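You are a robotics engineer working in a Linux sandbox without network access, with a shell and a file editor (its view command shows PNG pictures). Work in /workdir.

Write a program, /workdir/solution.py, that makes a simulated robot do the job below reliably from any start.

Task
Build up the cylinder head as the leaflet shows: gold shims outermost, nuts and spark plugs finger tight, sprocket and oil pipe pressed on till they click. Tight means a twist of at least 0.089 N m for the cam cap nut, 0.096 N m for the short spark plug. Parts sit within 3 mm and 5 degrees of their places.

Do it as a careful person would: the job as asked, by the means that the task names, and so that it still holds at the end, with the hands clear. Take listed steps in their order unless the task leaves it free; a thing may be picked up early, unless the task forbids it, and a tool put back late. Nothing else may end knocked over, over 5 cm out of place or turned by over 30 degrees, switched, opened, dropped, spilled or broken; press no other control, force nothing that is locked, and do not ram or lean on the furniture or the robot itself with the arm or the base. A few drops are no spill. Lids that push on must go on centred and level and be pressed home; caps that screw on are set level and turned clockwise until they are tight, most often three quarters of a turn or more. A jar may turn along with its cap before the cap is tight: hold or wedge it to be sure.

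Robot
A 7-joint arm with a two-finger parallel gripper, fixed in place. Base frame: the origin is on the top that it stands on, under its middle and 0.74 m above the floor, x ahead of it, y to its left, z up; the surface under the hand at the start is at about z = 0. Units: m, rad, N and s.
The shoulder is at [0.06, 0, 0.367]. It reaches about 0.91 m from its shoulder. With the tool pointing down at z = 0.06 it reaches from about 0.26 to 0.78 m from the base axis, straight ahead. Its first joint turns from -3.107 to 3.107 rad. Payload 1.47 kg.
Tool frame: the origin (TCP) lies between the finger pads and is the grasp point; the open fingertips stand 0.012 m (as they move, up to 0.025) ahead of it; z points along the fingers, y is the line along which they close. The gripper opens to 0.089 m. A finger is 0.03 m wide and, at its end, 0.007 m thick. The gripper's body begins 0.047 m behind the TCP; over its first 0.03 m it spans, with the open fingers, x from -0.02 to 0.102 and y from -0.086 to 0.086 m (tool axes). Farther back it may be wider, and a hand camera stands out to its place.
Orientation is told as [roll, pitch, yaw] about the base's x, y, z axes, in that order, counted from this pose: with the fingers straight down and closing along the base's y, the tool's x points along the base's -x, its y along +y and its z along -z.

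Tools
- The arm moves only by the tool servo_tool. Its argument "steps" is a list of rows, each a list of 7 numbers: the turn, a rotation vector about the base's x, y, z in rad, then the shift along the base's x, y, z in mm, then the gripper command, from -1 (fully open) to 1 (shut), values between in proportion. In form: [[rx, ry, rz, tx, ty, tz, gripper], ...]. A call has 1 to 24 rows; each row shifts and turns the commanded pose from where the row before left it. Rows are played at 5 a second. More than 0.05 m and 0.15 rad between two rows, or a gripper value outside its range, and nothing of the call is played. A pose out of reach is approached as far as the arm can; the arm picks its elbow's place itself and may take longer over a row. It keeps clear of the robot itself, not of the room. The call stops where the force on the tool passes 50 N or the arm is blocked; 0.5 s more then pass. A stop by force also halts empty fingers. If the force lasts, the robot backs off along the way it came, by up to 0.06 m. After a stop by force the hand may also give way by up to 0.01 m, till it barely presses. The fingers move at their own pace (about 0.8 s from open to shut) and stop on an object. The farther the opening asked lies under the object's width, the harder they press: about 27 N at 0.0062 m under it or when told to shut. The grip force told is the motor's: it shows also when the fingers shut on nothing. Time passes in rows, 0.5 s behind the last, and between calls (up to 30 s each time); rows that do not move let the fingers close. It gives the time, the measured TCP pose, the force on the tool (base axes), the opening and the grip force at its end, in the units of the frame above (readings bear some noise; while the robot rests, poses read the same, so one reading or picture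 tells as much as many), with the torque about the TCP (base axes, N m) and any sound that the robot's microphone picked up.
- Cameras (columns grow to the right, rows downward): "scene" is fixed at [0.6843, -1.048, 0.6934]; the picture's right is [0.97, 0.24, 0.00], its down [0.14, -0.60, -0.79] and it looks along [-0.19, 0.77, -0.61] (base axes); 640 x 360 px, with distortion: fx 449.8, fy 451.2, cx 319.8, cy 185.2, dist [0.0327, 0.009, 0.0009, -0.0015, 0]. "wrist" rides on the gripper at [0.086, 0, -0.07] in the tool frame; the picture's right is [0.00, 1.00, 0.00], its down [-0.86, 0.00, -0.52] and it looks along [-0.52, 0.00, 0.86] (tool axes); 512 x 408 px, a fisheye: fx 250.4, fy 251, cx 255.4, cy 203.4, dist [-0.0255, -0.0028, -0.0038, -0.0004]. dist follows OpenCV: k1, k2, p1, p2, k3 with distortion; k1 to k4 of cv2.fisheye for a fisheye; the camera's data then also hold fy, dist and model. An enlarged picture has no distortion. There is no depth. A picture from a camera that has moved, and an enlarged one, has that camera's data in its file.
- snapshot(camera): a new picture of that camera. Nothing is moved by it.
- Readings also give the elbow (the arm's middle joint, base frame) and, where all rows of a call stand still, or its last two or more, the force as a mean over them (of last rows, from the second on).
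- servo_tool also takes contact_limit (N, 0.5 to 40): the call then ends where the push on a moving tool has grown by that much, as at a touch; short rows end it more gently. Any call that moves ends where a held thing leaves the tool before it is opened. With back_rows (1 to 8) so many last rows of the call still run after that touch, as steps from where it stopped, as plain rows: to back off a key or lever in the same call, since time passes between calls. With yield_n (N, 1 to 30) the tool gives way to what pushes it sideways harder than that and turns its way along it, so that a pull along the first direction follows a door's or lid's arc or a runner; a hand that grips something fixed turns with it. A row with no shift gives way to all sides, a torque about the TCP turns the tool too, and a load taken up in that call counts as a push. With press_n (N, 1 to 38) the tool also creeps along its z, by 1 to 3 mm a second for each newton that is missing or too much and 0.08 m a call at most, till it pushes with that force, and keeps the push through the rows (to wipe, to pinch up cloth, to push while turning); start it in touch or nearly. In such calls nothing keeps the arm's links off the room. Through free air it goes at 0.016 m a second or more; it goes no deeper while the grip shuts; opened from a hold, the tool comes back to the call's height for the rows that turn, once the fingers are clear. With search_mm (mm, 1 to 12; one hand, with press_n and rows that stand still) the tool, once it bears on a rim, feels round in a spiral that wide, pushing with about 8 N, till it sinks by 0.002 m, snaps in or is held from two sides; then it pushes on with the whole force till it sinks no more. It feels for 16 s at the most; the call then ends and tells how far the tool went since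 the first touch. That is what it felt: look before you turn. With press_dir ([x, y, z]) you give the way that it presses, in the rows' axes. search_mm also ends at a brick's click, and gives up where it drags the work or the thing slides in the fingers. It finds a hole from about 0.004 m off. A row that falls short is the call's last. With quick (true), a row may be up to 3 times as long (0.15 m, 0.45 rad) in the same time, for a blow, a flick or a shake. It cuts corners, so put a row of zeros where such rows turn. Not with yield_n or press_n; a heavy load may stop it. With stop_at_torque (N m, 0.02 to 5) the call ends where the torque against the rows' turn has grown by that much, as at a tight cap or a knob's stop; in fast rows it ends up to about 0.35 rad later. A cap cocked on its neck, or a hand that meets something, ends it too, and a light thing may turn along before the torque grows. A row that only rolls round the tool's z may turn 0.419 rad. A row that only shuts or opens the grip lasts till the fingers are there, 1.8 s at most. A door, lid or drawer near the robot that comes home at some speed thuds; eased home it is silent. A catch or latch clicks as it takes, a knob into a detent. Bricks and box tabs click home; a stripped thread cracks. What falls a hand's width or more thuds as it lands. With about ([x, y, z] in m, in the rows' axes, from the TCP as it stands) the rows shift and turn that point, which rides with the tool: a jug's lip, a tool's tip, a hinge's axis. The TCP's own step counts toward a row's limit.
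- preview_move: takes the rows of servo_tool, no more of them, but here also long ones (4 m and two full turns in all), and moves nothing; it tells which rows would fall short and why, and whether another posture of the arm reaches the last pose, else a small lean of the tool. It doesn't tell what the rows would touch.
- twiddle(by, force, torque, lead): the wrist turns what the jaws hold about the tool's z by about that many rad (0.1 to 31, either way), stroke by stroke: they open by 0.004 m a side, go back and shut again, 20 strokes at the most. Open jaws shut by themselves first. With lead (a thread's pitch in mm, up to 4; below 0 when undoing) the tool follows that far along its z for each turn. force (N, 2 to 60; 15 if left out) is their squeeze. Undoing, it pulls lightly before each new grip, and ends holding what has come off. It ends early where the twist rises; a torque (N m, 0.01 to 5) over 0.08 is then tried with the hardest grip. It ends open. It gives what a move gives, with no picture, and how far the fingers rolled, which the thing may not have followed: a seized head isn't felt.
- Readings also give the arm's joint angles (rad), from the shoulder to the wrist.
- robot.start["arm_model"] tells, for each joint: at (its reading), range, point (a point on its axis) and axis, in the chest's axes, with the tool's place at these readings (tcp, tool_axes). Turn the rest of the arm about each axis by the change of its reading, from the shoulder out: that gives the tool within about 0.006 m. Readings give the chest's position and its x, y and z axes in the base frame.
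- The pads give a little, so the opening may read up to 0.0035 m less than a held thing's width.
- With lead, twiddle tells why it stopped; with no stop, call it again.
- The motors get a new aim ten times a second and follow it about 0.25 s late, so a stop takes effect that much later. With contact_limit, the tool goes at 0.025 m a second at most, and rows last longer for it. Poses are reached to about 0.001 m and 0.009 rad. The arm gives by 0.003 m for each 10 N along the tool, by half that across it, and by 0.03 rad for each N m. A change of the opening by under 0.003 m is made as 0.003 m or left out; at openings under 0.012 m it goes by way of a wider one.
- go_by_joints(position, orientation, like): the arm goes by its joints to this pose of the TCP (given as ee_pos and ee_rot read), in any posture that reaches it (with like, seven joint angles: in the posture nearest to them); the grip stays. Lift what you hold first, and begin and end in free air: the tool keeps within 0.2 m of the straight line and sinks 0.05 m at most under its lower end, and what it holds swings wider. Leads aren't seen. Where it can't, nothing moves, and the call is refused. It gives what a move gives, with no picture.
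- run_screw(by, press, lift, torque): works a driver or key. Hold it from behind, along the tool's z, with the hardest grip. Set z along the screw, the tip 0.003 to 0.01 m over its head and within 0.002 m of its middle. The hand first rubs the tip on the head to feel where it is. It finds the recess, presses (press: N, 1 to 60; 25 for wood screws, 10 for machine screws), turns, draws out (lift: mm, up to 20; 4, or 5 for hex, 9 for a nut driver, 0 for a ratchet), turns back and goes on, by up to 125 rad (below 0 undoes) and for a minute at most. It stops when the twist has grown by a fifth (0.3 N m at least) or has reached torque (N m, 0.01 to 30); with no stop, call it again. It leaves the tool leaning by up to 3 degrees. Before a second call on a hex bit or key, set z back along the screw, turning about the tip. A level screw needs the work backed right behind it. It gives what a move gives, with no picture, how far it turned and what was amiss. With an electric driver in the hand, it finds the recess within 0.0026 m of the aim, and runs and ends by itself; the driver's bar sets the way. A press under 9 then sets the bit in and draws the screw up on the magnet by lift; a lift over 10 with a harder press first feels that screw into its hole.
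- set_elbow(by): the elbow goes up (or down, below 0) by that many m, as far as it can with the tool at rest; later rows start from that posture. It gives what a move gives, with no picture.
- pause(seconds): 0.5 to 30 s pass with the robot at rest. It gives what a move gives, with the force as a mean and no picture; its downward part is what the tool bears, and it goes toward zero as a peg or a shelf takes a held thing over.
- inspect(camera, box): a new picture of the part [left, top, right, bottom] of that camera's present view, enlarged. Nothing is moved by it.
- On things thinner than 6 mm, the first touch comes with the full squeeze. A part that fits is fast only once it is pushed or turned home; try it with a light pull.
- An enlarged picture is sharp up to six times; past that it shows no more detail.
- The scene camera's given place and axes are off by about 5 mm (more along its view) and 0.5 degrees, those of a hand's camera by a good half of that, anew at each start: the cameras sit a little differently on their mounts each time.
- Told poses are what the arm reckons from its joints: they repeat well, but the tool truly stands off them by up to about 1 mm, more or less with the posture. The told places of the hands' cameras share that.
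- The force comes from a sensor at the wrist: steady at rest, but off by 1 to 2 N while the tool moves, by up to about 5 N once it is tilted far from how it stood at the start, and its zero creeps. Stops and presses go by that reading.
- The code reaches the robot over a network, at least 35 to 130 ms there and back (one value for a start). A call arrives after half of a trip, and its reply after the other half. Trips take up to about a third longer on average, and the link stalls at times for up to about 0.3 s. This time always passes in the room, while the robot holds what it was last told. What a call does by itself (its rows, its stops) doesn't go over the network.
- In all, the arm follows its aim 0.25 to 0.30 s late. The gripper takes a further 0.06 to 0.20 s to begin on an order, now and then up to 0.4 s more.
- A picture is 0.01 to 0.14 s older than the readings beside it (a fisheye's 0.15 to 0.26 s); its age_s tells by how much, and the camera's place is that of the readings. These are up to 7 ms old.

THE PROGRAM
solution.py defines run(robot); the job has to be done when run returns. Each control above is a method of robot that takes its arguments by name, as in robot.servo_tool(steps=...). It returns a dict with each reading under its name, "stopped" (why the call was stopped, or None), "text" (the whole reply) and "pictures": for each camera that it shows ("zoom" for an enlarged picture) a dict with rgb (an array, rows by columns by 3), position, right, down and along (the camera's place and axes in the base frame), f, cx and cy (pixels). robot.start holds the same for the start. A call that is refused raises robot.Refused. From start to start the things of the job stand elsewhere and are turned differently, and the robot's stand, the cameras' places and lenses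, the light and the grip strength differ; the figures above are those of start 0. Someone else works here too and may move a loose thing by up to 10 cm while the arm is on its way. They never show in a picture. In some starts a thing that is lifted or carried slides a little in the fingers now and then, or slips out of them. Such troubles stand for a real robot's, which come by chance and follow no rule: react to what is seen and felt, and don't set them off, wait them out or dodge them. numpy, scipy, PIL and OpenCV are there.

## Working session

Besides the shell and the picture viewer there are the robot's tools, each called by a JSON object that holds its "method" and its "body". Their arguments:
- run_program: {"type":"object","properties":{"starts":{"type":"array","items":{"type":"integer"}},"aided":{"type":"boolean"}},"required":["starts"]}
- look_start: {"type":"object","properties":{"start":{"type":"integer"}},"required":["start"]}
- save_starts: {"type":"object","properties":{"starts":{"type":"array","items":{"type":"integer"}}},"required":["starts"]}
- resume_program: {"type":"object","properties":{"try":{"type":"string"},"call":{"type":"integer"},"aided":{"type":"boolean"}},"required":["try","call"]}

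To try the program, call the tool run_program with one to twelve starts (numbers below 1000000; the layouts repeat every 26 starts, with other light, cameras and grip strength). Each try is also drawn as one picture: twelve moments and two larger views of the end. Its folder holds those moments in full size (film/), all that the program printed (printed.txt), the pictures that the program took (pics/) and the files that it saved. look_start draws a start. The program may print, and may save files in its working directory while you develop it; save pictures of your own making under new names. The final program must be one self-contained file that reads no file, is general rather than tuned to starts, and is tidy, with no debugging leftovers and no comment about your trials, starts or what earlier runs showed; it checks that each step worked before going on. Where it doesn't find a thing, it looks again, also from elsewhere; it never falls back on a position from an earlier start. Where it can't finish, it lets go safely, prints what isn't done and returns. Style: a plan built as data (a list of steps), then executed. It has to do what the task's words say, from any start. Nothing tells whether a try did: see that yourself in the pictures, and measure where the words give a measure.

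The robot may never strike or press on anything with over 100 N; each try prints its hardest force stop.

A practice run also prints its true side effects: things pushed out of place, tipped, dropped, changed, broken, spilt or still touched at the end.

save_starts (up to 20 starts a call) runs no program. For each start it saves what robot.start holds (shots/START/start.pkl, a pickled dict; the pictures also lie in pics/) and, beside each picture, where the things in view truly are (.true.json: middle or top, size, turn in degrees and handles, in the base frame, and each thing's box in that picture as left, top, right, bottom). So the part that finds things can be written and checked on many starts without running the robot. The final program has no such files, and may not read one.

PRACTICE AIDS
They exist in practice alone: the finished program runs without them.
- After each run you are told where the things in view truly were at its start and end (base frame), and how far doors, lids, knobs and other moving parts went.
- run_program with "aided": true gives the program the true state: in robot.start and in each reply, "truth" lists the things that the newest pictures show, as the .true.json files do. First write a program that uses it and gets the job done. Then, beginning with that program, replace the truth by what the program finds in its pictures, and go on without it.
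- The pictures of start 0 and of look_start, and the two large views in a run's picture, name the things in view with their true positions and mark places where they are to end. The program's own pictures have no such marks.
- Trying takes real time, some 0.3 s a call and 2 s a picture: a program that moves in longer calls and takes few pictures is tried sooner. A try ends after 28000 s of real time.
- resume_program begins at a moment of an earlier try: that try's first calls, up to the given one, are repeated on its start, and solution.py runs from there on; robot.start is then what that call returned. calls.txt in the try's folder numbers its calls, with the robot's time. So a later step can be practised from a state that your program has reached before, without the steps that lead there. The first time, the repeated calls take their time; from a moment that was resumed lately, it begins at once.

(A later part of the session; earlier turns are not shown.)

View /workdir/v/f198.png

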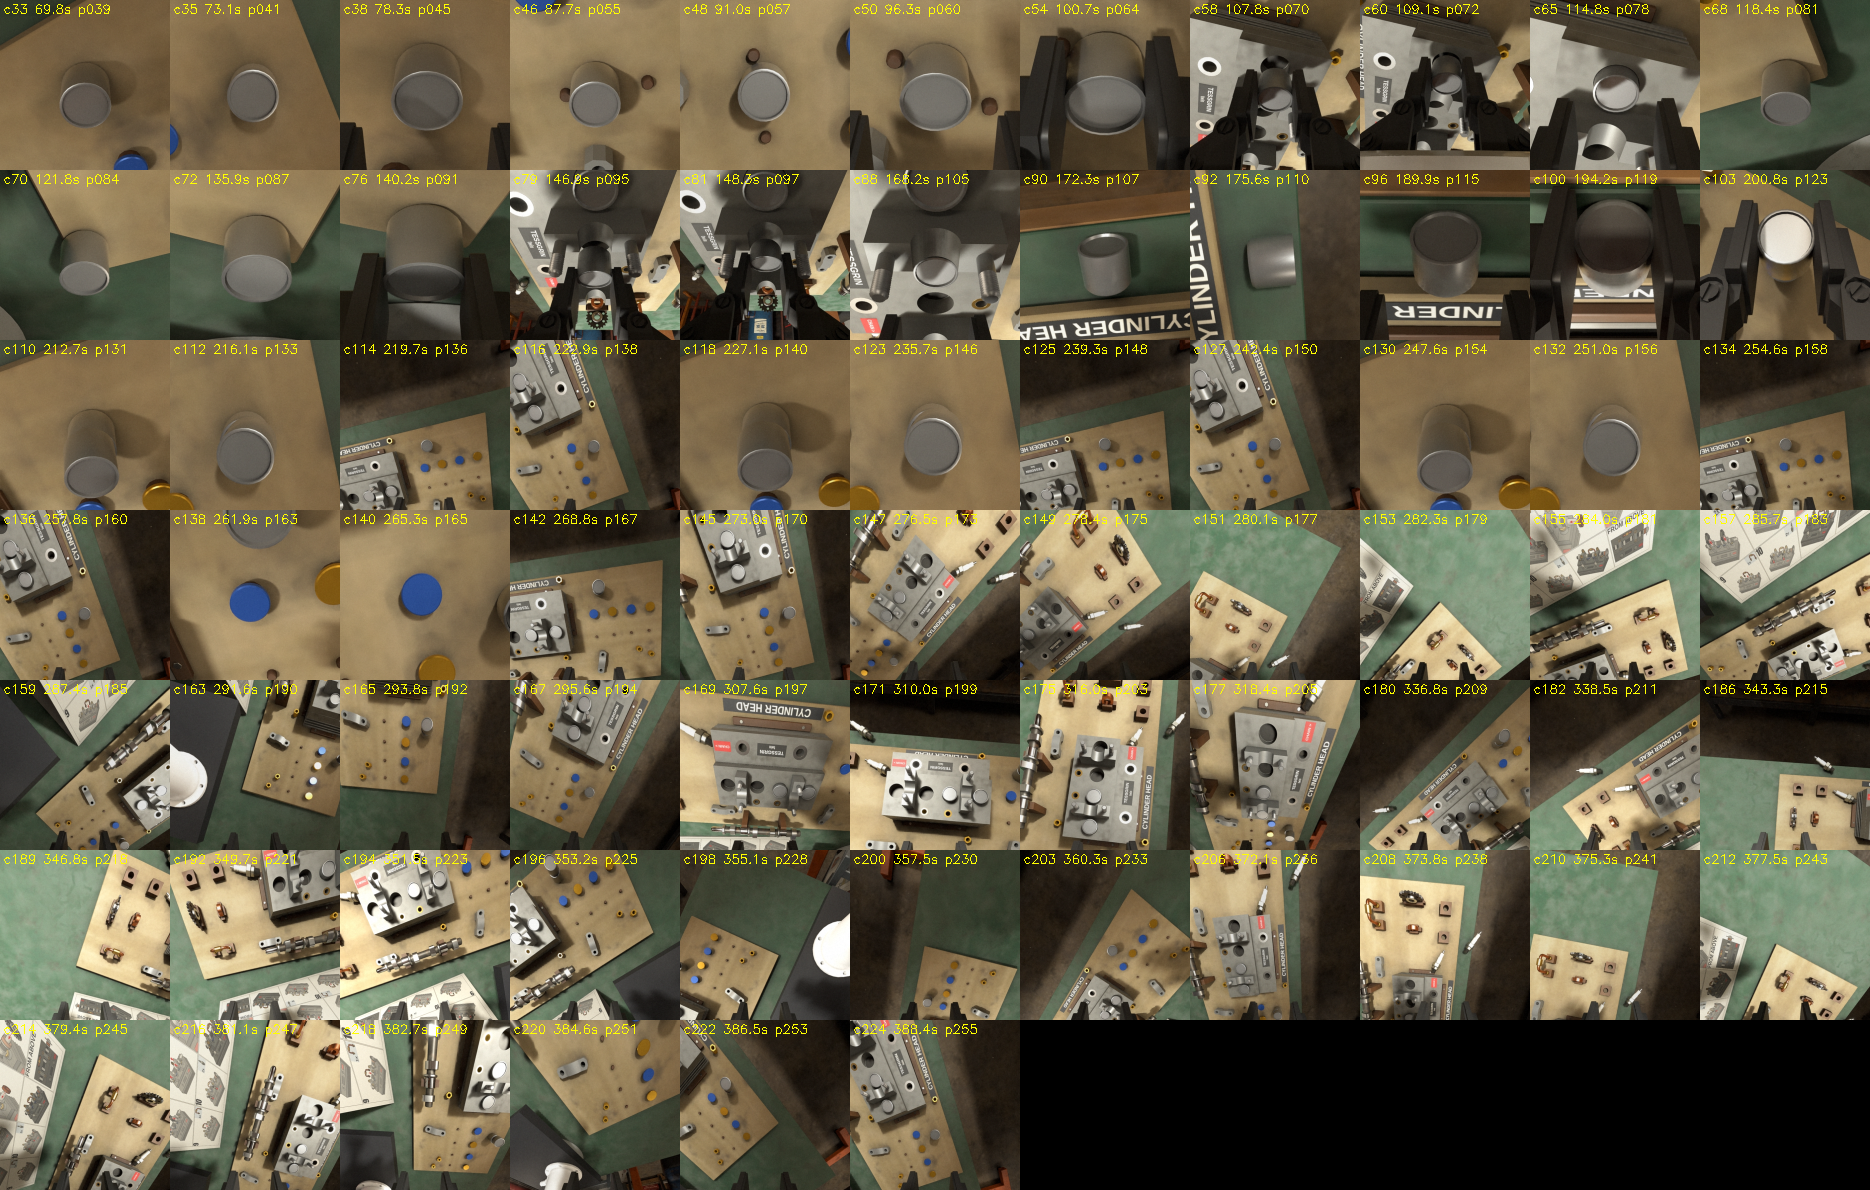

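View /workdir/v/f185.png

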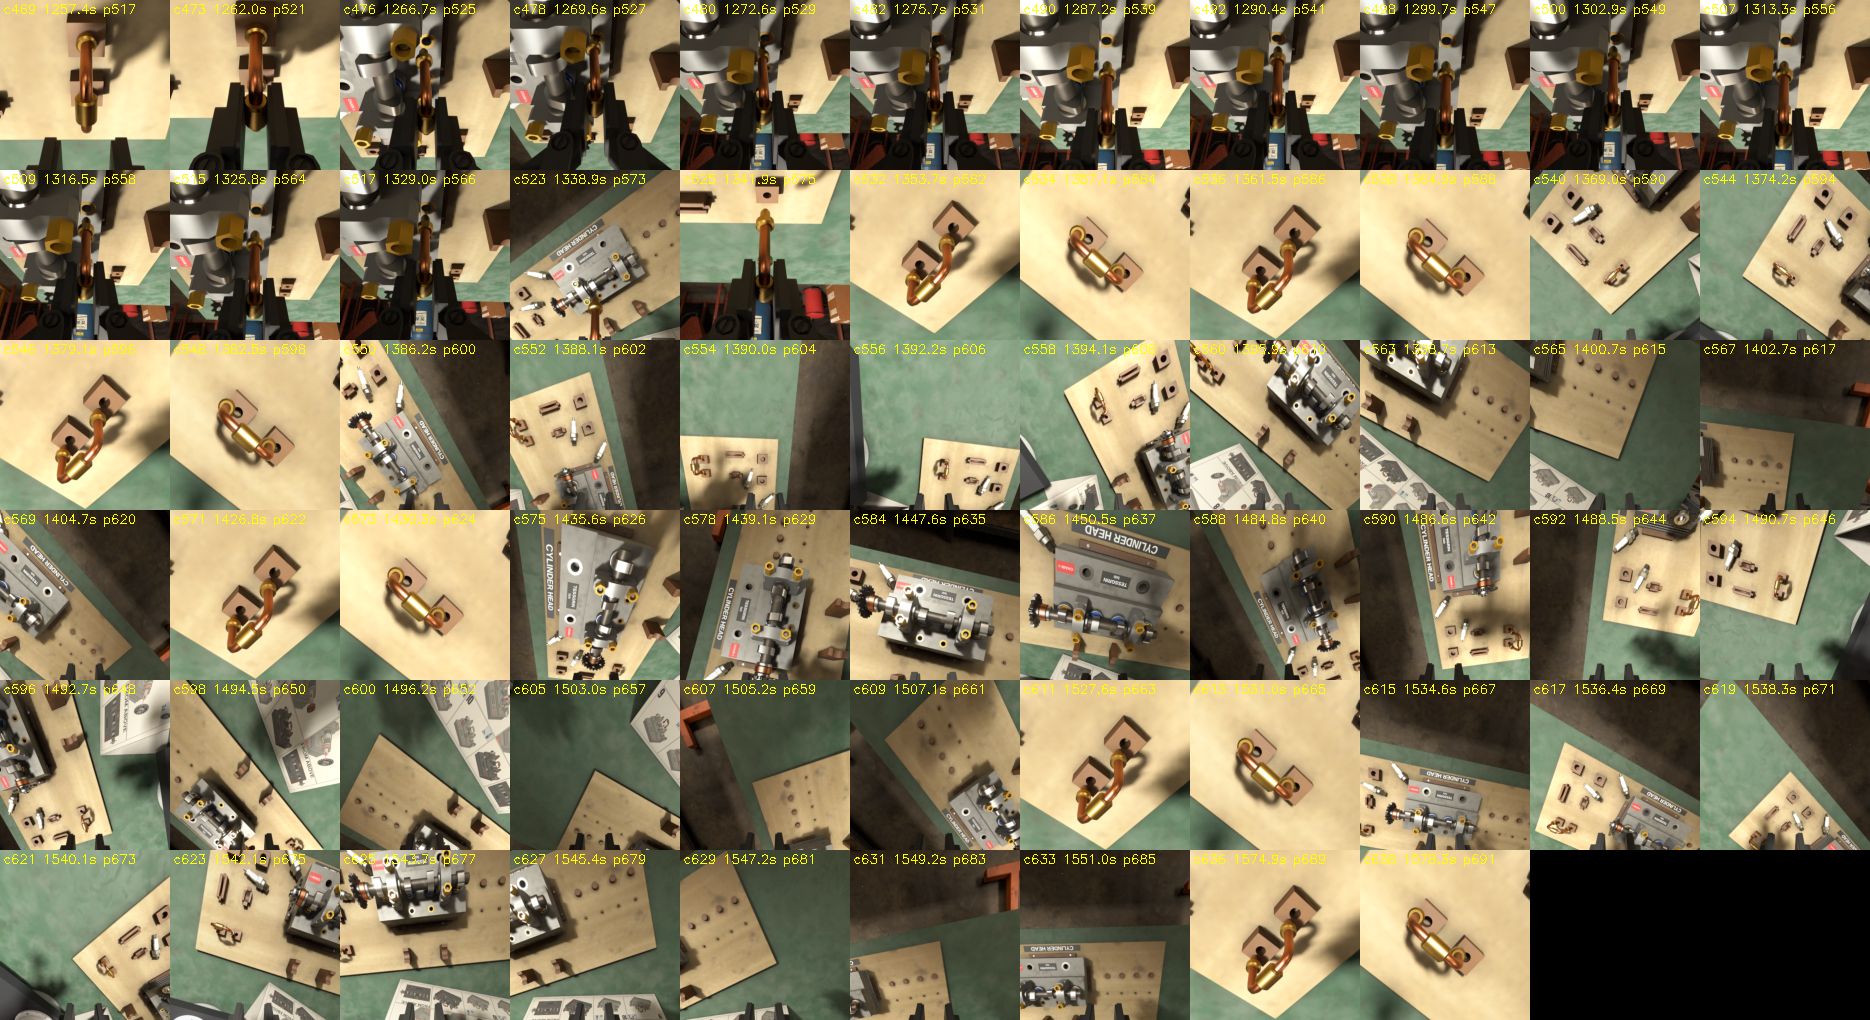

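View /workdir/v/f182.png

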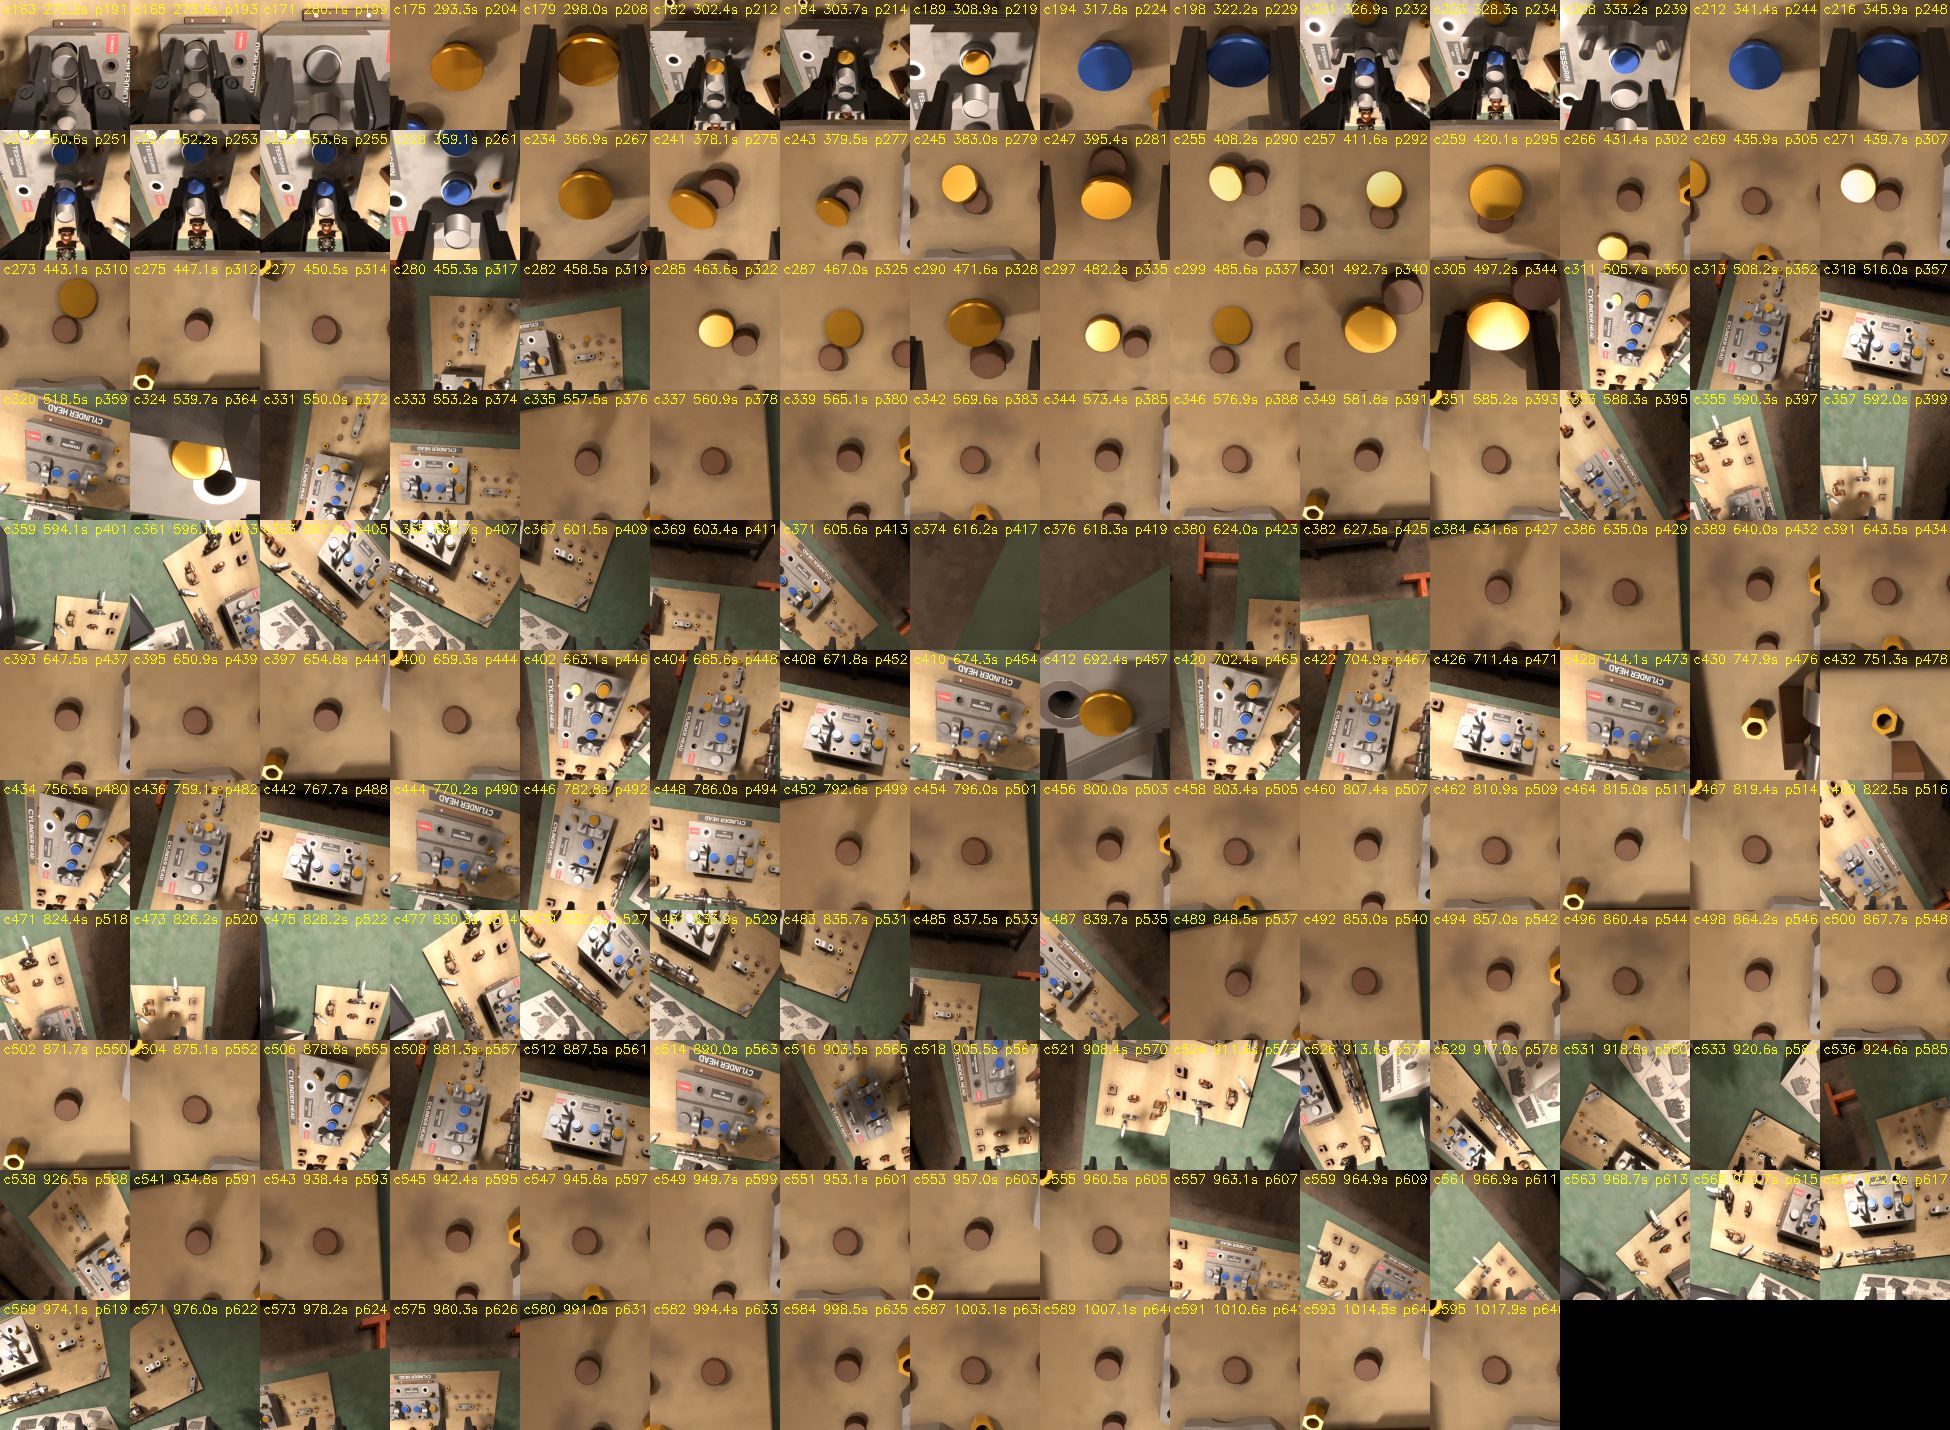

